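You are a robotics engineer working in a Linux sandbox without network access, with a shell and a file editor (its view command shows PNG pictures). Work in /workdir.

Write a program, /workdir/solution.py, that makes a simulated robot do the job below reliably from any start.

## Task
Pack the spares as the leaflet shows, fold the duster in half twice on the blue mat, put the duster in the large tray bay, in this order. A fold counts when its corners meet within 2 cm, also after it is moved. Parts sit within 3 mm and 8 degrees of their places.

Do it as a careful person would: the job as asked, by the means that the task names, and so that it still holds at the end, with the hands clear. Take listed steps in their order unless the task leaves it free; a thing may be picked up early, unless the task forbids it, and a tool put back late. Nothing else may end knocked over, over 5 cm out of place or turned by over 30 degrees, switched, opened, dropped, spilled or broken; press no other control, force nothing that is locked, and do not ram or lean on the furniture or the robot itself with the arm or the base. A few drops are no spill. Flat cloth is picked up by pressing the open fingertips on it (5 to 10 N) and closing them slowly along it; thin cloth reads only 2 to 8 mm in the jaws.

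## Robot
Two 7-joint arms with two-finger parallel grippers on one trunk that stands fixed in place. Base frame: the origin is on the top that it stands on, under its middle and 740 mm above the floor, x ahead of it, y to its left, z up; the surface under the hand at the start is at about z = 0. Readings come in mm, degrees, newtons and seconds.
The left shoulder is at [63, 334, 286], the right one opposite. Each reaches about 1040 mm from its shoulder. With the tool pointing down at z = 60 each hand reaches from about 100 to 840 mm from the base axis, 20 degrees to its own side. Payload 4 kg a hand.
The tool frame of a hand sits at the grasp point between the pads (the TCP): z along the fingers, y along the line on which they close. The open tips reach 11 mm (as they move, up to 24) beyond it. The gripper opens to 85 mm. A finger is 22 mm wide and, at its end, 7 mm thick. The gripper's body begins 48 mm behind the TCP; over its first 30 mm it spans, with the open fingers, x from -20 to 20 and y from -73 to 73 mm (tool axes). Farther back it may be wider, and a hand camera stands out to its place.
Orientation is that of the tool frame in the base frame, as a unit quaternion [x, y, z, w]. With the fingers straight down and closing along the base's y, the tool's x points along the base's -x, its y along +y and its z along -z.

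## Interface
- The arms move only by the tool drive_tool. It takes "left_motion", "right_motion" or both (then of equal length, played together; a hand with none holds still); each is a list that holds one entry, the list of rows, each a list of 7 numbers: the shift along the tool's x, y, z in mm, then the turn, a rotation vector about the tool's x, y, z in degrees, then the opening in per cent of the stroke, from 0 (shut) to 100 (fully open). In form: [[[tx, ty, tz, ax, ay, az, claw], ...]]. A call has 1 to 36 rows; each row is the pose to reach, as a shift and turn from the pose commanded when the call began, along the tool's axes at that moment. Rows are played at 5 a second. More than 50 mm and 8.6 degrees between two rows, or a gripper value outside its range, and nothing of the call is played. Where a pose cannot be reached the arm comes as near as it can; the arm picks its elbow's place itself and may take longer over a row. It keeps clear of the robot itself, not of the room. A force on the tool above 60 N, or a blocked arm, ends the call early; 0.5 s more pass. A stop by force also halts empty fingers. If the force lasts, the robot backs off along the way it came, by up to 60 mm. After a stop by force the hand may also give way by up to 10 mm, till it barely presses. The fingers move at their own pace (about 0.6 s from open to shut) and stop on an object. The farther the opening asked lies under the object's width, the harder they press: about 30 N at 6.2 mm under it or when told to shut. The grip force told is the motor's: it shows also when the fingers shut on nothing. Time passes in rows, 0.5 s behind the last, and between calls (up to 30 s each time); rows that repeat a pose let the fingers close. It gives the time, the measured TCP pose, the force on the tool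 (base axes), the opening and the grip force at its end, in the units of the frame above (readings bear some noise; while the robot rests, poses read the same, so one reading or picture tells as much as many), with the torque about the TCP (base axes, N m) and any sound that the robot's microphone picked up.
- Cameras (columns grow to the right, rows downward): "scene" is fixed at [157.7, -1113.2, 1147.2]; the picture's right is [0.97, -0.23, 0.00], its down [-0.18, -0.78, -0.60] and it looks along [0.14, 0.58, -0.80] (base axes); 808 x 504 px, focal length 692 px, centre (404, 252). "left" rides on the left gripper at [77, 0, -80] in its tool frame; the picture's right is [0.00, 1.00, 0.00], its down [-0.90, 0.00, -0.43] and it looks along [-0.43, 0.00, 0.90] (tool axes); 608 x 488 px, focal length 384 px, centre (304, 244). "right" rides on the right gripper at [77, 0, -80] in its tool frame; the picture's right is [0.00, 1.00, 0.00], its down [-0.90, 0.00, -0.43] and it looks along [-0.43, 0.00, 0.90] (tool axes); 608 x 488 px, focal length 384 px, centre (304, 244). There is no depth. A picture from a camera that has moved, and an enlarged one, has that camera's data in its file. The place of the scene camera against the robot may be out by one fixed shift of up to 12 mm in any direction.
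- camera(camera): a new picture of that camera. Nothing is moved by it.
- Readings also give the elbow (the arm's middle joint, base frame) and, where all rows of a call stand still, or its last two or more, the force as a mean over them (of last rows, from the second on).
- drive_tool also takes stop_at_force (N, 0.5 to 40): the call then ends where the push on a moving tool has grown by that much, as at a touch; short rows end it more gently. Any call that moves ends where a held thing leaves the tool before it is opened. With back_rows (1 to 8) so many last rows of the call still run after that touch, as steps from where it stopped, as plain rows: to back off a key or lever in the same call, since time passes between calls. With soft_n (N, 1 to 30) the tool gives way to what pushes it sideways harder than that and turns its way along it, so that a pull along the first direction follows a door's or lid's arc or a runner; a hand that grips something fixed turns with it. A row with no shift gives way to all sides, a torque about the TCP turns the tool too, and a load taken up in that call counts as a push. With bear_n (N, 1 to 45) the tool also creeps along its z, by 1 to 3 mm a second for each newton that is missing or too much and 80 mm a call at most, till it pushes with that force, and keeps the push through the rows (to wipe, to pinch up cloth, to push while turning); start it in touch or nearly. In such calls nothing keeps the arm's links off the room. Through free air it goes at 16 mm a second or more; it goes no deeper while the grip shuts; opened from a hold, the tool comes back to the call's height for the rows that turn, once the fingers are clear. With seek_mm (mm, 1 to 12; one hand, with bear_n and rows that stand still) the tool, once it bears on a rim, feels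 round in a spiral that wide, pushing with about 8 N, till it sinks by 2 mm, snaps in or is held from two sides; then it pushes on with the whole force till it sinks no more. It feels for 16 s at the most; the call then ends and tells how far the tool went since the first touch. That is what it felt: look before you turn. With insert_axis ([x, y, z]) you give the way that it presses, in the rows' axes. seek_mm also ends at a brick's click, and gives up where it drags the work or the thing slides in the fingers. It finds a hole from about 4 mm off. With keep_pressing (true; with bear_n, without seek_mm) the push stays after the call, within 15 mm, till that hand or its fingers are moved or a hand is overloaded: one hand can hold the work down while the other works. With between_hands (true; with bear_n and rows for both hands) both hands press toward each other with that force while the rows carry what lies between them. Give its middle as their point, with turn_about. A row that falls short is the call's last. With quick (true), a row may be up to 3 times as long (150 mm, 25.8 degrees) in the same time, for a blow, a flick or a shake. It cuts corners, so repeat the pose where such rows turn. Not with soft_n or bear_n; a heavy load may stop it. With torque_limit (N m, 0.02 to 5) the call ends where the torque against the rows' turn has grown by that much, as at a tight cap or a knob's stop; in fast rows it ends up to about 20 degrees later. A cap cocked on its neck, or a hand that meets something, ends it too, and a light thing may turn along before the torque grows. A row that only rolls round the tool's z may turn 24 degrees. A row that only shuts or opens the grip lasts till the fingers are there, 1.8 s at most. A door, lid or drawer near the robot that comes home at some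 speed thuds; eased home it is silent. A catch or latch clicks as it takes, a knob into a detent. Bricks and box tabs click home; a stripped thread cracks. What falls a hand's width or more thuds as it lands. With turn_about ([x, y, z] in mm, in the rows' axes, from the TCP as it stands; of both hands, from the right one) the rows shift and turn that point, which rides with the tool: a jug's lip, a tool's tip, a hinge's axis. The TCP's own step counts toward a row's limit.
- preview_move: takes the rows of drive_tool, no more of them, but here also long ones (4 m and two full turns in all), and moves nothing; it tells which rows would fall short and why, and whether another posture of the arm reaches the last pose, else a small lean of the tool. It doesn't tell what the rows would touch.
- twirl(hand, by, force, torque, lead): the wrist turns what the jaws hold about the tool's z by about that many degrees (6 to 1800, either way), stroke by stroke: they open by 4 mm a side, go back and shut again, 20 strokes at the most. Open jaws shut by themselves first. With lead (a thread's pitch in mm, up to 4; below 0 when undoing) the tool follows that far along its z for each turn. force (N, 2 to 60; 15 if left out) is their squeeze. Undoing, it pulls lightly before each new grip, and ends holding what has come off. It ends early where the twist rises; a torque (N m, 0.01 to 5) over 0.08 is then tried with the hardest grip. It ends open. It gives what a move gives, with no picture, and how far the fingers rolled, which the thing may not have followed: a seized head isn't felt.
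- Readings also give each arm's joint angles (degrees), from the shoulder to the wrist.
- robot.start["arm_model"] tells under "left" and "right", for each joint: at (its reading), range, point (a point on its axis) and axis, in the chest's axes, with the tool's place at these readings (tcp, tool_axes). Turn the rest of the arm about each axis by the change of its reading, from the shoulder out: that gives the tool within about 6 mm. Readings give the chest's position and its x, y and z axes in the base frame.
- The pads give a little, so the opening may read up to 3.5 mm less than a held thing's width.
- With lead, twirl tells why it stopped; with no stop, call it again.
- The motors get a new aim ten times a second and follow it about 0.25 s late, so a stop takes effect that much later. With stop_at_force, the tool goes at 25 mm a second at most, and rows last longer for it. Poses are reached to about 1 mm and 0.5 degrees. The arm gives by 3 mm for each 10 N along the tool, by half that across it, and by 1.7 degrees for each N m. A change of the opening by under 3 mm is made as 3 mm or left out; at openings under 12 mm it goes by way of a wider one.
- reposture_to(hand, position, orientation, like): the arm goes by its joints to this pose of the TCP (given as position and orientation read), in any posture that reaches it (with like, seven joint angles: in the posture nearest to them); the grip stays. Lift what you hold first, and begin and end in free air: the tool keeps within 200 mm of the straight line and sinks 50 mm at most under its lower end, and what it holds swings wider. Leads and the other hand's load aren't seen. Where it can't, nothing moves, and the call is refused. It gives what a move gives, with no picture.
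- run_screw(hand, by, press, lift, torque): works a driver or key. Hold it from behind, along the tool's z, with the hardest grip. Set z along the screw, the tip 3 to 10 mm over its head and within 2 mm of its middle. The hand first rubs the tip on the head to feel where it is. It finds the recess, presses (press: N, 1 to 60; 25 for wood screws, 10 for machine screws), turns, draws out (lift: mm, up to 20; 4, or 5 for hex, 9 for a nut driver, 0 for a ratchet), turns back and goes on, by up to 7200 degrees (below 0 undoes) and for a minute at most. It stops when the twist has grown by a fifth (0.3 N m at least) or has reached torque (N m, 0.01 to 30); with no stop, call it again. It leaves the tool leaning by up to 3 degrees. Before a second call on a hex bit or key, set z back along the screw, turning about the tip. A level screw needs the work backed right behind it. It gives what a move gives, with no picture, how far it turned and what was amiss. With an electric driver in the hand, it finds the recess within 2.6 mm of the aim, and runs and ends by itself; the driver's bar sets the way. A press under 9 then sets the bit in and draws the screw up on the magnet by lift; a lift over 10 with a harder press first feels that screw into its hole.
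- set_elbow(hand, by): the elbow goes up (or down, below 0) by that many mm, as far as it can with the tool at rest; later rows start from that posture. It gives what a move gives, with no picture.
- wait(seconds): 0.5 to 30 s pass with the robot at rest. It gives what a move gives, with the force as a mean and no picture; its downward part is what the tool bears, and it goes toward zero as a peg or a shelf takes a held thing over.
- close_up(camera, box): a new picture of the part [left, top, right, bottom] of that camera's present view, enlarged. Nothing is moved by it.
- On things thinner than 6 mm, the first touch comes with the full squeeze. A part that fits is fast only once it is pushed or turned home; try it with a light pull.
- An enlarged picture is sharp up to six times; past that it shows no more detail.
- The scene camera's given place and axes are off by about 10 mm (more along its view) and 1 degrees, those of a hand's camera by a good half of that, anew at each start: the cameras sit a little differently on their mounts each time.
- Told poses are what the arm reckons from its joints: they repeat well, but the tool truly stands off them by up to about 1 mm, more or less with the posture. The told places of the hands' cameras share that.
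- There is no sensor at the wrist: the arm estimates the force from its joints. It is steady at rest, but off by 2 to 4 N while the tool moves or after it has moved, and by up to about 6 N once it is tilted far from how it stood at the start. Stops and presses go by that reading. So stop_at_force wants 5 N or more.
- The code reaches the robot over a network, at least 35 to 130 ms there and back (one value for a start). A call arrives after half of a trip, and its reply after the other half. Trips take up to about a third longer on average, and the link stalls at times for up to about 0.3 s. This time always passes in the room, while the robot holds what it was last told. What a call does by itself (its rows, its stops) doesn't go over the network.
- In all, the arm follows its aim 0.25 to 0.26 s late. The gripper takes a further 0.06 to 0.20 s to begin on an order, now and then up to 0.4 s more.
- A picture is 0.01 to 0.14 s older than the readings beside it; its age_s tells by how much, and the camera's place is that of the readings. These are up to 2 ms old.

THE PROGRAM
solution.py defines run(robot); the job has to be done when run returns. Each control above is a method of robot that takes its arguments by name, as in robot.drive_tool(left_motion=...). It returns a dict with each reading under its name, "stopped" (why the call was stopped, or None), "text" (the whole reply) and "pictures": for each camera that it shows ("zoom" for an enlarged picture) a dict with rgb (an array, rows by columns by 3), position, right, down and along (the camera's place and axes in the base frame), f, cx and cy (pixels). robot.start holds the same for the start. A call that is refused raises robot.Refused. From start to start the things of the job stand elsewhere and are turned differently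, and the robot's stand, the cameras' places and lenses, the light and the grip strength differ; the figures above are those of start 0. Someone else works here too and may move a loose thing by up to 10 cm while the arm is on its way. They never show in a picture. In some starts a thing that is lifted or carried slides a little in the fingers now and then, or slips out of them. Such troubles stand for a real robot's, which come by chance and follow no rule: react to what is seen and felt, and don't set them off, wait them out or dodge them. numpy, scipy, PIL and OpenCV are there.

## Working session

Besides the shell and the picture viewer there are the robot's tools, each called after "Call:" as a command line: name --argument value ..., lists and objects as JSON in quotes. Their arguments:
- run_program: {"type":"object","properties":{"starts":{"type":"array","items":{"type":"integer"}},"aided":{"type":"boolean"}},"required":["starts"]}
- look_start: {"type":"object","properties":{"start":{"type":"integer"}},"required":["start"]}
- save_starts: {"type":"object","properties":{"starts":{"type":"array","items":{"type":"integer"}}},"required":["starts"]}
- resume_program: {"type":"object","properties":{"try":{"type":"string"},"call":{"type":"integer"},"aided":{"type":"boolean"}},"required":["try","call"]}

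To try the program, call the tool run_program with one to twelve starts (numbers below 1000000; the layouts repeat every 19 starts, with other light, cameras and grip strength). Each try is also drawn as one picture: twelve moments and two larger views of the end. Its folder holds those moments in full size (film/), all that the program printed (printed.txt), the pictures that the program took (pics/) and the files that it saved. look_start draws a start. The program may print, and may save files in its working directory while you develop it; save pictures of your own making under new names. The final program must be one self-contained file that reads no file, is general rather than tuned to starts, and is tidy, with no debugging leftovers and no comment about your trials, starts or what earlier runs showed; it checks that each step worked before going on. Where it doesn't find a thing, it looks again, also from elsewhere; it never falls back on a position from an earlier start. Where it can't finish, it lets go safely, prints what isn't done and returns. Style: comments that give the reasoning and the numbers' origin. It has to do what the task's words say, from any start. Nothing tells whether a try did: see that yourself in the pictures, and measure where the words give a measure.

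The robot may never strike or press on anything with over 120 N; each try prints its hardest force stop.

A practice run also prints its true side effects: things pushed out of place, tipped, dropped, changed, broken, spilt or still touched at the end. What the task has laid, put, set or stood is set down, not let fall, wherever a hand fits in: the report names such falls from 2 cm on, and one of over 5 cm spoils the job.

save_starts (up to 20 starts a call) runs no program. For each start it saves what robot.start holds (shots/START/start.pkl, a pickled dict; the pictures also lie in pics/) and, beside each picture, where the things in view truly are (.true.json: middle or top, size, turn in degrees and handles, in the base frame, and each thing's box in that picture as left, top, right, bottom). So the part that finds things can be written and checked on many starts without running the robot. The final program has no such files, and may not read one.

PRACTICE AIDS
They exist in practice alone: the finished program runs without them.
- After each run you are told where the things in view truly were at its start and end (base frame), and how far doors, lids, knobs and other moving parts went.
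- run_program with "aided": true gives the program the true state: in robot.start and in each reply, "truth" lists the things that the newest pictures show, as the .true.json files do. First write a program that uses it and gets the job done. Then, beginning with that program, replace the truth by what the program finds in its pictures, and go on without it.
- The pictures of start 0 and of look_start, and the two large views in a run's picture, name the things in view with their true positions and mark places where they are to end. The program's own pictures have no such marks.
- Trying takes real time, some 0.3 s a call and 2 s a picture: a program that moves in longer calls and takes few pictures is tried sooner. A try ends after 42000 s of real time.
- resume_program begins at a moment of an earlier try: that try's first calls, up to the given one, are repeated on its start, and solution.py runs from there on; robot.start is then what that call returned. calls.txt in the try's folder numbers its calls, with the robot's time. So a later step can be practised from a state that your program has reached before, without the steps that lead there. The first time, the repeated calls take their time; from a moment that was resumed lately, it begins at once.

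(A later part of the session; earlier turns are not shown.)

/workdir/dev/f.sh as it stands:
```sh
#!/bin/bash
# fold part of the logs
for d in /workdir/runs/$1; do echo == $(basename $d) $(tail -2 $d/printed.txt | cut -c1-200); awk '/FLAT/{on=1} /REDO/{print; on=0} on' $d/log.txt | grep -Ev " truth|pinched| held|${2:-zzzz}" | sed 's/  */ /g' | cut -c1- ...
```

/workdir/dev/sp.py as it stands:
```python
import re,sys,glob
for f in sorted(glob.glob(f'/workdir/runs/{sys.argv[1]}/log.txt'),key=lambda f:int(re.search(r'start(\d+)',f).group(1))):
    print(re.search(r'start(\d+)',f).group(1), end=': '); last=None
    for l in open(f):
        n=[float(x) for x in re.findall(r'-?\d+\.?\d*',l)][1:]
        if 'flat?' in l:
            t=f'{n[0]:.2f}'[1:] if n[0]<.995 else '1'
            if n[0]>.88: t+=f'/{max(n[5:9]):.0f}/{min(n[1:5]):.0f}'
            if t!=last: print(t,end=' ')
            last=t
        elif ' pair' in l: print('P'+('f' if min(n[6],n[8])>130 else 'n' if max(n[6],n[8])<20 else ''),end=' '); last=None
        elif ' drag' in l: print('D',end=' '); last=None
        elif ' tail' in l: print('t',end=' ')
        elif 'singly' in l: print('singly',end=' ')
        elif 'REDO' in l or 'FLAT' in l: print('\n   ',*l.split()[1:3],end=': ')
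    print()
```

```bash
cd /workdir; bash dev/f.sh '177_*' 'arched|rolled|gate|landed|patted|opened' 175 | head -230
```

```text
== 177_start28
[100] FLAT 221 156,208,14 160,-58,4 -109,-56,4 -109,207,15 |378
[116] measure [286.6 136.7 272. 137.8] [12.6 4.4 2. 0.3] 8.75 True 176,51,4 184,62,7 -84,47,4 -99,48,4 |284
[128] measure [286.9 137.1 271.5 137.4] [12. 4.7 2.1 0.1] 8.63 True 176,51,4 185,61,7 -87,46,5 -99,48,4 |285
[128] no feel
[135] felt 40:2.3 13:1.6 1.1 176,51,4 185,61,7 -88,47,5 -99,48,4 |285
[137] corner 0 [190. 49.1] [184.7 60.5] [176.4 50.8] 176,51,4 185,61,7 -88,47,5 -99,48,4 |285
[139] corner 1 [-96.9 44.9] [-89.8 49. ] [-97.4 49.4] 176,51,4 185,61,7 -88,47,5 -99,48,4 |285
[139] shift 15.98
[144] !! stopped in row 21 (left hand): the arm was blocked (hand on something outside); the commanded pose is now the measured one
[146] taken 61 24.54 4.9 177,52,4 187,59,4 -49,29,4 -99,51,4 |286
[150] !! left hand out of reach, approached as far as the arm can: row 1 (row 1: the arm can't take that pose from this posture; short by 0.0 mm and 4.0 degrees)
[150] !! short ('l', [5.0, -0.0, 1.0])
[153] turned 35 9,17,8 -131,42,19 -87,28,4 -100,50,4 |143
[156] !! stopped in row 9 (left hand): the force on the tool passed its limit at 442 N (the readings are from after the stop); the commanded pose is now the me
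[160] corner 1 [-96.9 44.9] [-48.8 92.8] [-166.9 -25. ] 514,135,48 537,227,1 695,152,8 758,197,8 |255
[170] STOWED False
== 177_start29
[97] FLAT 222 165,204,1 163,-64,6 -96,-68,19 -111,193,1 |376
[113] measure [283.4 153.3 276. 133.8] [ 4.9 11.1 2.7 2.4] 7.69 True 183,49,7 173,61,8 -92,62,21 -95,40,16 |278
[125] measure [284.8 153.7 275.7 133. ] [ 4. 10.8 2.1 2.5] 9.07 True 183,49,8 175,59,8 -97,60,18 -94,36,13 |280
[132] felt 40:2.2 13:1.3 1.3 183,49,7 175,59,8 -97,60,18 -94,36,13 |280
[139] felt 40:0.1 13:-0.8 3 183,49,7 175,59,8 -97,60,18 -94,36,13 |280
[141] corner 0 [181.4 45.2] [172.7 58. ] [181.2 48.2] 183,49,7 175,59,8 -97,60,18 -94,36,13 |280
[143] corner 1 [-103. 30.9] [-99.4 63.1] [-94.1 36.6] 183,49,7 175,59,8 -97,60,18 -94,36,13 |280
[143] shift -11.89
[150] taken 61 6.15 3.6 139,62,6 132,63,20 -97,60,18 -94,36,13 |236
[157] turned 35 -67,45,22 -89,53,18 -97,61,18 -94,36,13 |35
[165] corner 1 [-103. 30.9] [-93.4 40.9] [-94.1 34.1] -94,42,15 -95,51,10 -99,61,16 -94,35,10 |27
[167] measure [143.3 151.8 137. 146.5] [1.7 8.2 3.4 1.4] 7.09 True -94,42,15 -95,51,10 -99,61,16 -94,35,10 |27
[169] no feel
[171] corner 1 [-102.6 33.6] [-94.3 42. ] [-94.1 34.1] -94,42,15 -95,51,10 -99,61,16 -94,35,10 |27
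[171] APART left 7.9 11.88 -94,42,15 -95,51,10 -99,61,16 -94,35,10 |27
[173] measure [144.6 152.3 135.6 146.9] [2. 9.3 2.4 1.3] 7.51 True -94,42,15 -95,51,10 -99,61,16 -94,35,10 |27
[183] taken 61 0 9.6 -82,37,15 -84,49,11 -93,58,17 -94,35,9 |24
[199] STOWED True
[201] measure [139. 150.3 134.7 140.9] [0.7 4. 2.2 1.1] 3.32 True 280,-143,16 278,-129,11 269,-121,18 259,-141,14 |25
[204] !! right F [ 3.1 1.4 15. ]
[205] !! right F [-0.2 -1.6 19.8]
[206] !! right F [ 1.7 -1.3 15.1]
[207] !! right F [ 2.3 0.9 16.8]
[209] felt 45:2.2 20:-0.2 13:0.7 2.52 280,-143,15 278,-129,11 269,-119,18 260,-141,13 |27
[211] corner 1 [ 259.1 -143.8] [ 279. -140.6] [ 259.1 -138.3] 280,-143,15 278,-129,11 269,-119,18 260,-141,13 |27
[211] APART right 20.06 20.15 280,-143,15 278,-129,11 269,-119,18 260,-141,13 |27
== 177_start30
[127] FLAT 297 159,216,1 168,-59,4 -106,-62,4 -109,206,4 |384
[143] measure [281.6 135. 272.6 136. ] [4.2 8. 1.4 0.5] 6.15 True 171,46,7 179,47,8 -96,45,11 -103,63,14 |282
[155] measure [283.5 134.3 273.4 136.8] [ 3.1 10.2 2.3 0.2] 7.68 True 172,45,7 179,45,9 -95,43,4 -103,59,7 |283
[162] felt 40:2.6 13:1.8 1.1 172,45,6 178,45,8 -95,43,4 -103,59,7 |281
[166] !! left hand out of reach, approached as far as the arm can: row 5 (row 5: the arm would meet the robot's body; short by 9.0 mm and 0.0 degrees)
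[170] felt 40:-9.6 13:-10.4 12.8 172,45,6 178,45,8 -95,43,4 -103,59,7 |281
[172] corner 0 [179.4 42.7] [176.6 45.5] [177.9 46.2] 172,45,6 178,45,8 -95,43,4 -103,59,7 |281
[174] corner 1 [-104.1 46.7] [-94.6 45.1] [-102. 61.1] 172,45,6 178,45,8 -95,43,4 -103,59,7 |281
[174] shift 6.41
[179] !! left F [ 5. -5.1 9.9]
[181] taken 61 10.23 6.8 150,65,11 156,67,7 -95,43,4 -103,59,7 |259
[188] turned 35 -75,50,17 -98,48,12 -96,43,4 -103,59,6 |31
[196] corner 1 [-104.1 46.7] [-96.9 36.7] [-99. 36.] -95,33,7 -100,34,4 -96,43,4 -103,59,5 |27
[198] measure [129.6 152.1 143.4 136.1] [ 0.5 4.7 16.1 1.7] 12.31 True -95,33,7 -100,34,4 -96,43,4 -103,59,5 |27
[206] felt 45:3.2 20:2.5 13:2.1 1.4 -95,33,7 -100,34,5 -96,43,4 -103,59,5 |27
[208] corner 1 [-98.7 31.9] [-96. 35.4] [-99.1 35.9] -95,33,7 -100,34,5 -96,43,4 -103,59,5 |27
[208] APART left 3.23 4.38 -95,33,7 -100,34,5 -96,43,4 -103,59,5 |27
[210] measure [129.5 151.5 143.5 136.5] [ 1. 3.6 15.9 1.6] 12.11 True -95,33,7 -100,34,5 -96,43,4 -103,59,5 |27
[219] taken 74 0 6 -90,38,8 -94,37,7 -94,44,4 -103,59,6 |25
[235] STOWED True
[237] measure [138.5 150.9 133.1 137.8] [ 2.1 15.4 6.4 1.8] 13.4 True 279,-130,10 277,-132,8 278,-120,6 266,-111,10 |24
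[241] !! right F [-2.6 1.2 16.5]
[242] !! right F [-2.9 -0.4 11.8]
[245] felt 45:2.4 20:-0.5 13:-0.3 2.46 279,-130,9 278,-131,7 278,-120,6 265,-110,10 |25
[247] corner 1 [ 264.1 -130.4] [ 278.7 -130. ] [ 267.4 -108.1] 279,-130,9 278,-131,7 278,-120,6 265,-110,10 |25
[247] APART right 24.64 14.62 279,-130,9 278,-131,7 278,-120,6 265,-110,10 |25
== 177_start31
[81] FLAT 172 164,187,4 154,-82,5 -112,-67,4 -98,184,26 |375
[97] measure [294. 131.6 275.7 146.6] [20.2 4.1 0.5 0.5] 17.15 True 192,75,4 177,46,4 -99,47,4 -82,47,4 |293
[109] measure [293.9 130.4 275.8 148.2] [19.2 3.5 0.6 0.6] 16.34 True 192,75,4 177,45,5 -100,47,4 -82,47,4 |293
[109] no feel
[116] felt 40:2.5 13:1.8 0.9 192,75,4 177,45,5 -99,47,4 -82,47,4 |293
[118] corner 0 [197.5 47. ] [178.9 46.7] [193.6 77.3] 192,75,4 177,45,5 -99,47,4 -82,47,4 |293
[120] corner 1 [-96.4 46.4] [-96.6 47.9] [-97.9 49.9] 192,75,4 177,45,5 -99,47,4 -82,47,4 |293
[120] shift -13.44
[120] REDO 258
[310] FLAT 700 160,222,6 167,-46,4 -103,-49,21 -109,217,1 |381
[326] measure [276.6 134.3 276.6 138.4] [6.9 7.3 2. 0.9] 5.08 True 168,50,4 172,52,5 -96,52,24 -103,52,11 |275
[338] measure [277.6 134.4 276.3 138.2] [5.1 5.3 1.4 0.9] 3.75 True 168,50,4 172,50,4 -98,50,21 -103,52,10 |276
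[345] felt 40:2.3 13:2.1 1 168,50,4 172,49,5 -98,50,21 -103,52,10 |275
[347] no feel
[349] corner 0 [174.5 47.2] [171.7 49.9] [173.4 51.2] 168,50,4 172,49,5 -98,50,21 -103,52,10 |275
[351] corner 1 [-103.1 45.8] [-96.5 52.4] [-102.2 54.3] 168,50,4 172,49,5 -98,50,21 -103,52,10 |275
[351] shift 3.89
[358] taken 61 16.57 3.9 128,79,9 140,63,12 -98,50,21 -103,52,10 |244
[365] turned 35 -89,61,19 -103,51,23 -103,48,18 -103,50,9 |21
[373] corner 1 [-103.1 45.8] [-118.4 61.5] [-107.6 49.7] -122,62,10 -109,47,16 -105,46,12 -103,50,6 |23
[375] measure [136. 140.3 135.2 139.5] [0.7 8.8 5.1 0.6] 6.24 True -122,62,10 -109,47,16 -105,46,12 -103,50,6 |23
[377] no feel
[379] corner 1 [-117.4 45.5] [-119.1 62.3] [-107.3 49.8] -122,62,10 -109,47,16 -105,46,12 -103,50,6 |23
[379] APART left 17.16 16.86 -122,62,10 -109,47,16 -105,46,12 -103,50,6 |23
[381] measure [134.4 139.9 135.3 139.6] [1. 7.3 4.9 0.6] 6.2 True -122,62,10 -109,47,16 -105,46,12 -103,50,6 |23
[391] taken 61 0 3.9 -120,66,12 -109,52,19 -105,49,15 -104,51,8 |23
[392] !! right hand out of reach, approached as far as the arm can: row 8 (row 8: the arm would meet the other arm; short by 9.0 mm and 0.0 degrees)
[392] !! short ('r', [0.0, -0.0, -62.0])
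[407] STOWED True
[409] measure [139.3 130.7 138.2 143.2] [0.5 2.2 6.1 3.3] 4.9 True 275,-8,8 262,-19,24 257,-25,16 261,-25,12 |26
[409] no feel
[411] corner 1 [ 254.4 -144.9] [ 259. -140.4] [ 255. -136.9] 275,-8,8 262,-19,24 257,-25,16 261,-25,12 |26
[411] APART right 5.32 6.38 275,-8,8 262,-19,24 257,-25,16 261,-25,12 |26
== 177_start32 the duster could not be spread flat
== 177_start33 the duster could not be spread flat
== 177_start34
[87] FLAT 194 153,189,4 142,-75,14 -117,-68,4 -120,190,4 |373
[103] measure [272.8 147.3 275.3 136.7] [3. 7.3 2.4 2.5] 6.64 True 180,90,18 172,55,31 -89,40,4 -93,74,18 |273
[115] measure [263.1 151.4 277.3 144. ] [1.2 1.2 3.4 2.2] 4.33 True 180,97,7 180,57,18 -82,27,4 -87,61,5 |271
[122] felt 40:2.7 13:2.0 1 180,97,7 181,58,17 -82,27,4 -87,61,5 |271
[129] felt 40:2.0 13:1.5 0.8 180,97,7 181,58,17 -84,27,4 -87,61,6 |273
[131] corner 0 [179.4 52.4] [173.6 50. ] [178.4 52.8] 180,97,7 181,58,17 -84,27,4 -87,61,6 |273
[133] corner 1 [-82.9 32. ] [-83.6 29.2] [-83. 28.] 180,97,7 181,58,17 -84,27,4 -87,61,6 |273
[133] shift -5.48
[140] taken 61 10.38 4.8 129,95,14 156,69,15 -84,27,4 -87,61,6 |243
[147] turned 35 -68,75,17 -84,38,19 -84,27,4 -87,61,5 |52
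[155] corner 1 [-82.9 32. ] [-97.6 48.9] [-83. 28.] -97,74,20 -98,44,4 -84,26,4 -87,61,4 |52
[157] measure [131.2 150.2 146.8 156.7] [3.3 4.7 5.2 3.1] 4.93 True -97,74,20 -98,44,4 -84,26,4 -87,61,4 |52
[165] felt 45:3.8 20:2.8 13:2.4 0.7 -99,73,19 -98,46,4 -84,26,4 -87,61,4 |52
[167] corner 1 [-91.7 30.1] [-96.6 40. ] [-82.3 27.7] -99,73,19 -98,46,4 -84,26,4 -87,61,4 |52
[167] APART left 18.87 11.05 -99,73,19 -98,46,4 -84,26,4 -87,61,4 |52
[169] measure [133. 150.7 146.5 156.8] [3.4 4.3 4.7 3.4] 4.09 True -99,73,19 -98,46,4 -84,26,4 -87,61,4 |52
[174] !! right F [ 3.6 -4.3 11. ]
[178] taken 74 0 7.1 -82,69,22 -94,41,12 -84,26,4 -87,61,4 |47
[194] STOWED True
[196] measure [137. 154.2 148.9 153.3] [10.4 0.3 15.5 1.8] 11.96 True 285,-110,19 273,-132,16 284,-143,5 286,-108,6 |36
[200] !! right F [-1.1 0.3 18.3]
[201] !! right F [-0.9 1.3 13.2]
[202] !! right F [ 0.1 0.7 12.7]
[204] felt 45:2.9 20:1.1 13:1.6 2.32 285,-122,14 267,-134,16 282,-142,5 285,-107,5 |35
[206] corner 1 [ 281.1 -142.5] [ 276.2 -139. ] [ 266.8 -131.9] 285,-122,14 267,-134,16 282,-142,5 285,-107,5 |35
[206] APART right 11.73 6.07 285,-122,14 267,-134,16 282,-142,5 285,-107,5 |35
== 177_start35
[104] FLAT 247 187,185,4 154,-78,22 -96,-67,4 -88,208,1 |379
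[120] measure [274.5 138.4 277.2 135.8] [7.1 5.7 0.2 1.6] 4.42 True 183,64,5 180,50,7 -89,46,4 -93,53,4 |276
[132] measure [276.7 135.4 278. 137.1] [3.3 3.6 0.2 2.2] 4.5 True 183,64,5 184,46,7 -89,45,4 -93,53,4 |277
[139] felt 40:2.5 13:1.6 1.7 184,63,5 183,45,7 -89,45,4 -93,53,4 |277
[146] felt 40:2.0 13:1.6 1.7 184,63,5 183,45,7 -89,45,4 -93,53,4 |277
[148] corner 0 [183.9 45.1] [181.8 47.1] [180.8 45.6] 184,63,5 183,45,7 -89,45,4 -93,53,4 |277
[150] corner 1 [-92.9 45.4] [-91.1 45.6] [-89.9 44.4] 184,63,5 183,45,7 -89,45,4 -93,53,4 |277
[150] shift -0.28
[157] taken 61 13.82 3.7 133,65,5 135,48,19 -89,45,4 -93,53,4 |228
[164] turned 35 -48,70,35 -79,51,23 -91,44,5 -93,53,4 |59
[172] corner 1 [-92.9 45.4] [-88.2 63.4] [-91.4 43.9] -88,62,18 -88,51,19 -91,44,5 -93,53,4 |22
[174] measure [139.5 138.3 138.5 139.9] [3.6 2.7 0.3 3.7] 2.73 True -88,62,18 -88,51,19 -91,44,5 -93,53,4 |22
[178] !! left F [ 0.7 4.3 13.5]
[179] !! left F [ 0.3 2. 12.9]
[180] !! left F [ 0.5 0.3 12.3]
[182] felt 45:3.7 20:3.2 13:2.6 1.5 -86,62,17 -90,50,16 -91,44,5 -93,53,4 |22
[184] corner 1 [-95.3 44.9] [-87.4 63.8] [-90.8 44.4] -86,62,17 -90,50,16 -91,44,5 -93,53,4 |22
[184] APART left 19.71 20.51 -86,62,17 -90,50,16 -91,44,5 -93,53,4 |22
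[186] measure [139.8 138.4 138.8 139.7] [3.3 2.7 1. 3.8] 2.69 True -86,62,17 -90,50,16 -91,44,5 -93,53,4 |22
[196] taken 61 0 4.4 -84,75,15 -86,47,17 -87,41,4 -92,52,4 |36
[197] !! right hand out of reach, approached as far as the arm can: row 8 (row 8: the arm would meet the other arm; short by 7.0 mm and 0.0 degrees)
[197] !! short ('r', [-1.0, 0.0, -59.0])
[202] !! right F [-2.3 -0.6 12.1]
[212] STOWED True
[214] measure [139.2 139.5 153.7 127.6] [4. 3.5 6.4 3.5] 4.36 True 278,-20,23 256,-22,27 269,-37,5 260,-46,5 |36
[214] no feel
[216] corner 1 [ 268.4 -156.6] [ 282.8 -151.3] [ 271.6 -151.5] 278,-20,23 256,-22,27 269,-37,5 260,-46,5 |36
[216] APART right 11.23 15.32 278,-20,23 256,-22,27 269,-37,5 260,-46,5 |36
== 177_start36
[100] FLAT 221 174,206,1 164,-57,16 -99,-67,4 -90,202,1 |386
[116] measure [272.3 131.1 286.9 154.6] [10.4 5.1 0.8 15.5] 17.54 True 194,82,4 164,42,17 -100,49,4 -77,51,11 |296
[128] measure [279.2 132.8 283.6 149.6] [17.2 2.3 0.9 9.8] 20.84 True 193,81,4 163,47,15 -101,45,4 -77,48,4 |297
[135] felt 40:2.8 13:0.4 0.1 193,81,4 162,48,15 -101,45,4 -77,48,4 |297
[142] felt 40:2.1 13:1.4 0.7 193,81,4 162,48,15 -101,45,4 -77,48,4 |297
[144] corner 0 [178.4 37.1] [152.7 38.8] [193.3 83.9] 193,81,4 162,48,15 -101,45,4 -77,48,4 |297
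[146] corner 1 [-100.5 48.5] [-100.6 48.4] [-100.6 47.5] 193,81,4 162,48,15 -101,45,4 -77,48,4 |297
[146] shift -38.81
[146] REDO 315
[196] FLAT 435 169,194,4 160,-67,23 -104,-71,4 -101,192,3 |381
[211] measure [287.7 130.2 279.1 150.8] [20.7 2.2 0.8 2.4] 23.66 True 186,68,4 162,43,20 -105,49,9 -86,54,14 |291
[223] measure [287.6 126.3 279.3 154.8] [14.1 0.5 1.3 4.7] 12.1 True 186,68,4 169,32,13 -104,42,4 -86,49,6 |291
[230] felt 40:1.8 13:0.1 0.1 186,68,4 169,37,11 -104,42,4 -86,49,6 |291
[237] felt 40:2.0 13:1.1 0.8 186,68,4 168,36,11 -104,42,4 -86,49,6 |291
[239] corner 0 [184.4 33.8] [166.8 38.5] [185.6 70.8] 186,68,4 168,36,11 -104,42,4 -86,49,6 |291
[241] corner 1 [-102.8 49.2] [-104.3 46.1] [-103.5 44.7] 186,68,4 168,36,11 -104,42,4 -86,49,6 |291
[241] shift -17.94
[241] REDO 530
== 177_start38
[86] FLAT 186 173,204,2 174,-71,13 -91,-70,4 -96,191,6 |380
[102] measure [274. 153. 271.8 128.5] [2.3 3.4 3.3 1.2] 6.23 True 180,61,4 183,54,16 -89,31,4 -87,62,7 |273
[114] measure [277. 151.9 273.9 131.4] [3.6 1.2 4. 1. ] 7.16 True 180,61,4 183,48,15 -88,29,4 -87,62,6 |272
[121] felt 40:2.3 13:1.4 1.1 180,61,4 182,50,13 -88,29,4 -87,62,6 |271
[128] felt 40:1.9 13:1.2 1.1 180,61,4 182,50,13 -89,30,4 -87,62,6 |272
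[130] corner 0 [189. 49.5] [183.2 53.3] [179.5 50.4] 180,61,4 182,50,13 -89,30,4 -87,62,6 |272
[132] corner 1 [-87.6 35.3] [-87.5 33.6] [-86.5 32.3] 180,61,4 182,50,13 -89,30,4 -87,62,6 |272
[132] shift 2.91
[135] !! left F [ 3.7 -5.7 13.5]
[136] !! left F [ 7.7 -8.5 16.1]
[139] taken 61 15.92 1.9 180,61,4 144,66,18 -89,30,4 -87,62,6 |270
[147] taken 74 0 3.5 131,65,4 138,57,22 -89,30,4 -87,62,6 |229
[154] turned 35 -6,57,15 -76,55,17 -91,30,4 -88,63,7 |90
[162] corner 1 [-87.6 35.3] [-53.1 59.8] [-113.8 49. ] -58,53,10 -102,49,4 -95,30,4 -89,62,4 |44
[169] measure [134. 151. 128.3 155.3] [ 1.5 13.5 17. 0.5] 15.98 True -77,52,10 -107,50,4 -95,30,4 -89,62,4 |32
[173] !! left F [-0.8 0.3 13.8]
[177] felt 45:4.1 20:1.8 13:1.2 1.1 -74,52,12 -108,49,4 -94,30,4 -89,62,4 |34
[179] corner 1 [-117. 34.4] [-95. 67.2] [-93. 32.4] -74,52,12 -108,49,4 -94,30,4 -89,62,4 |34
[179] APART left 34.82 39.47 -74,52,12 -108,49,4 -94,30,4 -89,62,4 |34
[181] measure [135.6 150.7 127.5 154.9] [ 0.9 14.4 16.4 0.3] 14.99 True -74,52,12 -108,49,4 -94,30,4 -89,62,4 |34
[191] taken 74 0 7.6 -62,54,13 -108,49,4 -93,31,4 -89,62,4 |46
[207] STOWED True
[209] measure [138.1 144.3 136.6 152.5] [ 4.1 13.4 19.4 13.2] 14.98 True 332,-114,12 286,-122,5 295,-139,5 302,-109,5 |47
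[213] !! right F [-1.1 0.8 16.2]
[214] !! right F [-2.2 0.9 13.5]
[217] felt 45:2.9 20:1.3 13:0.6 1.31 338,-113,11 289,-120,5 295,-139,5 301,-108,5 |51
[219] corner 1 [ 279.5 -137.2] [ 308.1 -103.2] [ 298. -137.9] 338,-113,11 289,-120,5 295,-139,5 301,-108,5 |51
[219] APART right 36.1 44.44 338,-113,11 289,-120,5 295,-139,5 301,-108,5 |51
== 177_start41 raise Refused(got["refused"]) Refused: row 1 steps farther than a row can; nothing moved
[217] FLAT 531 157,209,6 158,-59,7 -115,-61,4 -102,210,1 |383
[228] measure [275.1 241.1 261.7 274.5] [7.7 1.9 3.3 1. ] 13.65 True 157,210,6 155,-59,8 -119,-43,4 -106,198,1 |374
[228] REDO 564
[247] FLAT 611 160,200,8 145,-71,8 -128,-57,4 -100,214,1 |386
[263] measure [282.2 132.1 272.6 137.5] [11.4 6.3 0.7 0.9] 6.81 True 186,61,4 175,52,9 -97,52,11 -87,61,18 |282
[275] measure [281.4 134.7 273.1 135.1] [10.4 2.6 0.2 1. ] 6.57 True 186,61,4 175,52,7 -97,45,4 -87,51,5 |283
[282] felt 40:2.5 13:1.3 0.9 186,61,4 176,52,8 -97,45,4 -87,51,5 |283
[289] felt 40:2.0 13:1.5 1.2 186,61,4 176,52,8 -98,45,4 -87,51,4 |284
[291] corner 0 [184. 45.9] [177.9 51.6] [185.5 60.4] 186,61,4 176,52,8 -98,45,4 -87,51,4 |284
[293] corner 1 [-97.4 42.6] [-96.1 43.9] [-96.9 44.6] 186,61,4 176,52,8 -98,45,4 -87,51,4 |284
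[293] shift -6.88
[298] !! stopped in row 21 (left hand): the arm was blocked (hand on something outside); the commanded pose is now the measured one
[299] !! left F [ 18.4 -24.7 -5.7]
[300] taken 61 9.46 20.3 186,61,4 194,77,19 -36,22,4 -87,58,11 |282
== 177_start43
[260] FLAT 599 141,203,25 165,-58,4 -109,-67,4 -116,208,12 |386
[276] measure [289.3 136.9 275.6 137.6] [19.6 5.3 7.3 3.7] 14.69 True 164,49,4 180,68,4 -85,66,6 -107,57,4 |287
[288] measure [289.7 137.7 275.5 136.6] [17.8 5.6 6.8 4.1] 13.94 True 167,49,4 181,67,4 -81,64,6 -107,57,4 |288
```

```bash
cd /workdir; cp -r dev/src dev/src_ctx15; cat dev/ex.py | head -80
```

```text
"""dev: experiment helpers"""
import sys,os,re; sys.path.insert(0,'/workdir/dev')
import dv, cl, main, numpy as np, cv2
from main import *
from PIL import Image
def variant(vs,first):
    return vs[(int(re.search(r'runs/(\d+)_',os.getcwd()).group(1))-first)%len(vs)]
SHOTS=[]
def keep(im,text='',size=(320,240)):
    im=cv2.resize(np.clip(im,0,255).astype(np.uint8),size,interpolation=cv2.INTER_AREA)
    cv2.putText(im,text,(2,12),0,.45,(255,255,255),1,cv2.LINE_AA); SHOTS.append(im)
    Image.fromarray(np.hstack(SHOTS)).save('shots.png')
def zoom(b,hand,target,half,text=''):
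    pic=b.robot.camera(camera=hand)['pictures'][hand] if not hasattr(b,'_v') else None
    v=View(pic,b.mount[hand]); x,y=v.project(target); s=half*v.f/np.linalg.norm(target-v.place)
    box=[int(max(x-s*4/3,0)),int(max(y-s,0)),int(min(x+s*4/3,607)),int(min(y+s,487))]
    r=b.robot.close_up(camera=hand,box=box); keep(r['pictures']['zoom']['rgb'],text); return r
def truth(b,r=None):
    r=r or b.robot.camera(camera='scene')
    t=next((t for t in r.get('truth',[]) if t['name']=='duster'),None)
    if not t or 'own_corners' not in t: return None
    C=np.array(t['own_corners']); return np.c_[b.mat.local(C),C[:,2]]
def show(C): return 'none' if C is None else ' '.join(','.join(str(int(round(x))) for x in c) for c in C)+f' |{cl.spread_of(C):.0f}'
def setup(robot,run,call):
    b=dv.restore(robot,run,call); a=b.arms
    for h in HANDS: a.aim[h]=a.measured(h,135).but(gap=a.width(h) if a.width(h)>12 else 0)
    return b,Folder(b),a,b.mat
def hem_at(o,p,inward):
    f=Frame(p,bearing(inward)); x,y=f.local(o.points).T
    m=(abs(y)<11)&(abs(x)<45); return f(np.median(x[m]),0,CLOTH_TOP)
def shove2(b,hem,inward,yaw,G,roll,force,out=8,hand='right',step=4):
    a=b.arms; w=G+out; yaw=135+wrap(yaw-135)
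    g=Pose.of_tips(hem+(G-w/2)*inward,yaw,roll*inward,w)
    way=heading(yaw)*np.sign(heading(yaw)@(SHOULDER[hand]-hem))
    for _ in range(3): g=Pose.of_tips(hem+(G-w/2)*inward,yaw,Pose(g.place,yaw,roll*inward).eased(hand,way).lean,w)
    a.go(**{hand:g.shifted(60*UP)}); a.go(15.,**{hand:g.shifted(12*UP)}); a.touch(hand,21)
    gaps=[w,w,w,*np.arange(w-step,12.5,-step),0,0,0]
    a.play({hand:[a.aim[hand].shifted(inward*(w-max(x,8))/2).but(gap=x) for x in gaps]},bear_n=force)
    return g,w
def unshove(b,g,w,inward,hand='right'):
    a=b.arms; p=a.aim[hand]
    a.play({hand:[p.shifted(-inward*(x-4)/2+1*UP).but(gap=x) for x in (14,22,30,w)]}); a.lift(70,hand,step=15)
def top(F,p,text,h=330,hand='left'):
    F.bench.park('left' if hand=='right' else 'right')
    o=F.view_of(hand,p,h); keep(o.view.plan(o.view.rgb,Frame(p,F.mat.yaw+90),8,160,1)[40:280],text); return o
SV=[]
def side(b,p,text,k=1):
    if not SV: SV.append(View(b.robot.camera(camera='scene')['pictures']['scene']))
    x,y=SV[0].project(p)
    r=b.robot.close_up(camera='scene',box=[int(x-80*k),int(y-60*k),int(x+80*k),int(y+60*k)]); keep(r['pictures']['zoom']['rgb'],text); print(text,show(truth(b,r)),b.arms.width('right'))
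def shove3(b,hem,inward,yaw,G,h,force,end=0,look=None,out=8,r0=None,hand='right'):
    """roll grows so that both tips stay down on a step of h mm"""
    a=b.arms; w=G+out; yaw=135+wrap(yaw-135)
    way=heading(yaw)*np.sign(heading(yaw)@(SHOULDER[hand]-hem))
    def pose(x):
        roll=r0 if r0 is not None else np.degrees(h/(max(x,14)+7)); tips=at_height(hem,MAT_TOP+h/2)+(G-max(x,8)/2)*inward
        g=Pose.of_tips(tips,yaw,roll*inward,x)
        for _ in range(3): g=Pose.of_tips(tips,yaw,Pose(g.place,yaw,roll*inward).eased(hand,way).lean,x)
        return g
    g=pose(w)
    a.go(**{hand:g.shifted(60*UP)}); a.go(15.,**{hand:g.shifted(12*UP)}); a.touch(hand,21)
    gaps=[w,w,w,*np.arange(w-4,max(12.5,end),-4),end,end,end]
    parts=[gaps] if look is None else [[x for x in gaps if lo<=x<hi] for hi,lo in((99,36),(36,22),(22,13),(13,0))]
    for part in parts:
        dz=a.aim[hand].place[2]-pose(a.aim[hand].gap).place[2]
        a.play({hand:[pose(x).shifted(dz*UP) for x in part]},bear_n=force)
        if look: look(part[-1])
    return g,w
def pat(F,*ps,n=10,yaw=225,hand='right'):
    a=F.arms
    for p in ps:
        a.go(**{hand:F.reach(hand,at_height(p,45),yaw)}); a.go(10.,**{hand:F.reach(hand,at_height(p,12),yaw)}); a.touch(hand,14,n); a.lift(70,hand,step=20)
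FLAT={0:75,13:122,4:159,6:129}
def corner_err(b,q):
    """true corners against the quad's: (du,dv outward-positive, z)"""
    C=truth(b)
    if C is None: return 'none'
    Q=b.mat.local(q); out=[]
    for k in range(4):
        i=np.linalg.norm(C[:,:2]-Q[k],axis=1).argmin(); s=np.sign(Q[k]-Q.mean(0))
```

```bash
cd /workdir; python3 dev/sp.py '177_*' | cut -c1-260 | head -60; ls runs/177_start34 runs/177_start34/pics | head -60; cat dev/tiles.py dev/shots.py
```

```text
28: .23 D t .41 P .43 P 1/7/267 
    FLAT 221: 
29: .23 D t .45 P .64 P .97/4/262 
    FLAT 222: 
30: .20 D t .51 P .89/13/242 P .95/9/248 Pf 1/9/266 .99/5/265 
    FLAT 297: 
31: .23 D t .68 P .97/24/265 .98/8/265 
    FLAT 172: 
    REDO 258: .54 Pf .54 P .87 Pf .93/16/239 Pf .97/14/253 Pn 1/19/262 Pf singly t .54 P .89/13/241 Pf .99/18/267 1/7/267 
    FLAT 700: 
32: .22 D t .39 Pf .36 D t .22 D t .49 P .45 P .45 D t .49 P .82 P .97/13/257 P 
33: .23 D t .42 Pf .48 P .71 P .73 P .44 D t .44 D .42 P .59 P .55 D t 
34: .23 D t .43 P .96/10/261 .97/4/258 
    FLAT 194: 
35: .22 D t .45 P .75 P 1/8/261 1/8/260 
    FLAT 247: 
36: .22 D t .46 P .93/8/252 Pf .98/8/263 .99/6/263 
    FLAT 221: 
    REDO 315: .54 Pf .52 P .98/8/261 
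    FLAT 435: 
    REDO 530: 
38: .22 D t .43 P .98/15/260 .99/5/260 
    FLAT 186: 
41: .22 D t .43 Pf .46 P .93/7/251 Pf .93/11/247 Pf .95/10/257 .96/11/256 Pn .91/8/248 Pf .97/11/252 Pn .97/8/256 Pf .98/9/258 .98/8/258 
    FLAT 531: 
    REDO 564: .94/8/243 Pf 1/7/265 
    FLAT 611: 
43: .22 D t singly t .35 P .85 Pn 1/23/268 1/28/268 .98/37/259 .91/48/217 P 1/30/268 .99/37/266 .91/17/243 P 1/21/263 Pf 1/18/263 1/20/270 1/10/270 
    FLAT 599: 
runs/177_start34:
bench.pkl
calls.txt
film
film.png
joints.txt
log.txt
looks.pkl
ord.pkl
pics
printed.txt
shots.png
solution.py
tiles.png

runs/177_start34/pics:
000_left.json
000_left.png
000_right.json
000_right.png
000_scene.json
000_scene.png
005_right.json
005_right.png
008_right.json
008_right.png
010_right.json
010_right.png
013_right.json
013_right.png
015_right.json
015_right.png
018_right.json
018_right.png
023_left.json
023_left.png
025_left.json
025_left.png
028_left.json
028_left.png
030_left.json
030_left.png
033_left.json
033_left.png
035_left.json
035_left.png
039_left.json
039_left.png
054_right.json
054_right.png
074_left.json
074_left.png
081_left.json
081_left.png
102_left.json
102_left.png
108_scene.json
108_scene.png
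110_left.json
110_left.png
import sys,glob
from PIL import Image
# tiles.py scale cols glob.. : one row (or more) per run
sc,cols=float(sys.argv[1]),int(sys.argv[2]); rows=[]
for pat in sys.argv[3:]:
    pat,_,sl=pat.partition('@')
    for f in sorted(glob.glob(f'/workdir/runs/{pat}/tiles.png')):
        im=Image.open(f); ts=[im.crop((i,0,i+210,230)) for i in range(0,im.size[0],210)]
        if sl: ts=eval(f'ts[{sl}]')
        rows+=[ts[i:i+cols] for i in range(0,len(ts),cols)]
W=max(map(len,rows)); M=Image.new('RGB',(210*W,230*len(rows)))
for r,ts in enumerate(rows):
    for c,t in enumerate(ts): M.paste(t,(210*c,230*r))
M.resize((int(M.size[0]*sc),int(M.size[1]*sc)),Image.LANCZOS).save('/workdir/tmp/m.png')
import sys,glob
from PIL import Image
sc,cols=float(sys.argv[1]),int(sys.argv[2]); rows=[]
for pat in sys.argv[3:]:
    pat,_,sl=pat.partition('@')
    for f in sorted(glob.glob(f'/workdir/runs/{pat}/shots.png')):
        im=Image.open(f); ts=[im.crop((i,0,i+320,240)) for i in range(0,im.size[0],320)]
        if sl: ts=eval(f'ts[{sl}]')
        rows+=[ts[i:i+cols] for i in range(0,len(ts),cols)]
W=max(map(len,rows)); M=Image.new('RGB',(320*W,240*len(rows)))
for r,ts in enumerate(rows):
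    for c,t in enumerate(ts): M.paste(t,(320*c,240*r))
M.resize((int(M.size[0]*sc),int(M.size[1]*sc)),Image.LANCZOS).save('/workdir/tmp/m.png')
```

```bash
cd /workdir; grep -n "def corner(" -A12 dev/src_ctx14/g_fold.py; grep -n "def measure" -A12 dev/src_ctx14/g_fold.py; grep -n "def stow" -A45 dev/src_ctx14/g_fold.py; cat runs/176_start24/solution.py; cat dev/cl.py
```

```text
391:    def corner(self, hand, quad, k, floor=0.0):
392-        """A close look at the far right (0) or far left (1) corner of a stack: where the top layer's corner
393-        is, and the one that shows farthest from it."""
394-        frame = Frame(quad[k], bearing(quad[0] - quad[1]) + 90 * k)
395-        view = self.bench.look(hand, Pose.looking(frame(-50, -20, floor) if k else frame(-38, -38, floor), 230, self.yaw + 45 + 45 * k, 19))
396-        top, other = (frame(*p) for p in layers_at(view, frame))
397-        log("  corner", k, self.mat.local(top), self.mat.local(other), snap=view)
398-        return top, other
399-
400-    # ---- folding
401-
402-    def fold_once(self, quad):
403-        """Lift it by its midline, so that both halves hang equally long, and lay them toward the near side."""
467:    def measure(self, hand, place, height, length):
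468-        """Outline and corners of the folded duster; no corners unless it is half its width by this length."""
469-        self.bench.park(OTHER[hand])
470-        outline = self.view_of(hand, place, height)
471-        if not outline.area:
472-            return outline, None
473-        quad = outline.quad(self.mat.yaw)
474-        log(" measure", lengths(quad), *outline.misfit(quad), outline.whole, snap=1)
475-        return outline, quad if np.all(abs(lengths(quad) - (length, DUSTER / 2 + 3) * 2) < 18) else None
476-
477-    def apart(self, hand, place):
478-        """How far the corners of the twice folded duster are from meeting, as far as they show."""
479-        quad = self.measure(hand, place, 330, DUSTER / 2 + 3)[1]
518:    def stow(self):
519-        """Take it by the second fold and draw it over the mat and the tray's rim into the bay. It never
520-        hangs free, for then its layers would slide apart. False if it wasn't got hold of."""
521-        arms, tray = self.arms, self.bench.tray
522-        depth = 28 + P["stand"]
523-        for _ in range(3):
524-            outline, quad = self.measure("left", self.mat(-30, 85), 330, DUSTER / 2 + 3)
525-            if quad is None:
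526-                return False
527-            ahead = unit(quad[0] + quad[3] - quad[1] - quad[2])
528-            edge = outline.edge((quad[0] + quad[3]) / 2, -ahead)
529-            # Drawing the top back stands the fold up, so that the jaws take it by its very crease.
530-            if self.take_edge("right", edge, -ahead, 4, depth, P["stand"], -12):
531-                break
532-        else:
533-            return False
534-
535-        def pose(place, z, way, lean=25):   # the fingers point back to the cloth that trails from them
536-            return Pose.of_tips(at_height(place, z), 135 + wrap(bearing(way) - 45), -lean * way, 0.0)
537-        start, gate = edge - (depth - 4) * ahead, tray(-150, -45)
538-        way = unit(at_height(gate - start - 25 * ahead, 0))
539-        arms.go(10.0, right=[pose(start + 3 * ahead, 14, ahead, 15), pose(start + 25 * ahead, 20, unit(ahead + way))])
540-        arms.go(15.0, right=[pose(start + 25 * ahead + 50 * way, 20, way), pose(gate - 30 * way, 30, way), pose(gate, 46, unit(way + tray.u))])
541-        log("  gate", arms.width("right"), snap=1)
542-        # 22 mm over the rim, which keeps the drooping ends of the fold clear of it.
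543-        arms.go(12.0, right=[pose(tray(u, v), z, tray.u, lean) for u, v, z, lean in
544-                             ((-100, -60, 46, 25), (-40, -64, 38, 25), (0, -64, 24, 25), (60, -64, 14, 35))])
545-        arms.jaws(3, right=24.0)
546-        arms.go(10.0, right=arms.aim["right"].shifted(14 * tray.u + 10 * UP))
547-        arms.lift(120, "right")
548-        return True
549-
550-    def in_bay(self):
551-        """Whether all of it lies within the bay's walls."""
552-        tray = self.bench.tray
553-        outline = self.view_of("right", tray(*BAY_CENTRE), 330)
554-        return outline.area > 0 and np.all(abs(tray.local(outline.points) - BAY_CENTRE) < BAY_HALF)
555-
556-
557-def closing(wide):
558-    """Openings for a slow pinch. Under 12 mm each step would go by way of a wider one, so the last stretch is one step."""
559-    return [wide, wide, wide, *np.arange(wide - 4, 12.5, -4), 0, 0, 0]
560-
561-
562-ROUNDS = 14
563-LIMITS = (16, 25)
import sys; sys.path.insert(0,'/workdir/dev')
from st import *
def run(robot):
    b,F,a,mat=setup(robot,'175_start24',98); attach(b); main.P.update(slack=30,draw=14)
    F.fold()
    if F.stow(): F.apart('right',b.tray(*BAY_CENTRE))
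"""dev: tiles of every duster outline with truth, choices"""
import sys; sys.path.insert(0,'/workdir/dev')
import dv, pickle, numpy as np, cv2; from dv import main
from main import *
from PIL import Image
TILES=[]; DATA=[]; TRUTH=[None]; MAT=[None]
def px(p):
    u,v=MAT[0].local(p).T; return np.stack([(290-v)*.5,(250-u)*.5],-1).round().astype(int)
def tile(view):
    m=MAT[0]; u,v=np.meshgrid(250-np.arange(230)*2.,290-np.arange(210)*2.,indexing='ij')
    if m.local(view.place)[0]>260: u=u+220; v=v-120
    q=view.project(m(u,v,5)).astype(np.float32)
    return np.ascontiguousarray(np.clip(cv2.remap(view.rgb,q[...,0],q[...,1],cv2.INTER_LINEAR),0,255).astype(np.uint8))
def save():
    if TILES: Image.fromarray(np.hstack(TILES)).save('tiles.png')
    pickle.dump(DATA,open('looks.pkl','wb'))
_look=Bench.look
def look(s,hand,pose=None):
    if pose is not None: s.arms.go(**{hand:pose})
    r=s.robot.camera(camera=hand); TRUTH[0]=next((t for t in r.get('truth',[]) if t['name']=='duster'),None)
    return View(r['pictures'][hand],s.mount[hand],s.white[hand])
Bench.look=look
def spread_of(C): return max(np.linalg.norm(a-b) for a in C for b in C)
_view_of=Folder.view_of
_view_tail=Folder.view_tail
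def view_of(s,hand=None,place=None,height=None):
    o=_view_of(s,hand,place,height) if hand else _view_tail(s); MAT[0]=s.mat; t=tile(o.view); T=TRUTH[0]; C=None
    if T and 'own_corners' in T:
        C=np.array(T['own_corners']); main.log(' truth',' '.join(','.join(str(int(round(x))) for x in c) for c in np.c_[s.mat.local(C),C[:,2]]),f'|{spread_of(C):.0f}',T['lies_open'])
        for p in px(C+(s.mat.u*-220+s.mat.v*120)*(s.mat.local(o.view.place)[0]>260)): cv2.circle(t,tuple(map(int,p)),2,(0,255,0),-1)
    cv2.putText(t,f"{dv.start_no()}:{dv.CALLS[0]} {o.area/729:.0f}%",(2,11),0,.4,(255,255,255),1,cv2.LINE_AA)
    TILES.append(t); DATA.append((dv.CALLS[0],C,T and T.get('lies_open'),list(s.sure),list(s.used))); save()
    return o
Folder.view_of=view_of; Folder.view_tail=view_of
_pinch=Folder.pinch
def pinch(s,grips,*a,**k):
    if TILES:
        for h,g in grips.items():
            c=g.place+g.turn.apply(22*UP); d=heading(g.yaw+90)*g.gap/2
            cv2.line(TILES[-1],*[tuple(map(int,px(c+k*d))) for k in(1,-1)],(0,255,255) if h=='left' else (255,0,255),1)
        save()
    return _pinch(s,grips,*a,**k)
Folder.pinch=pinch
```

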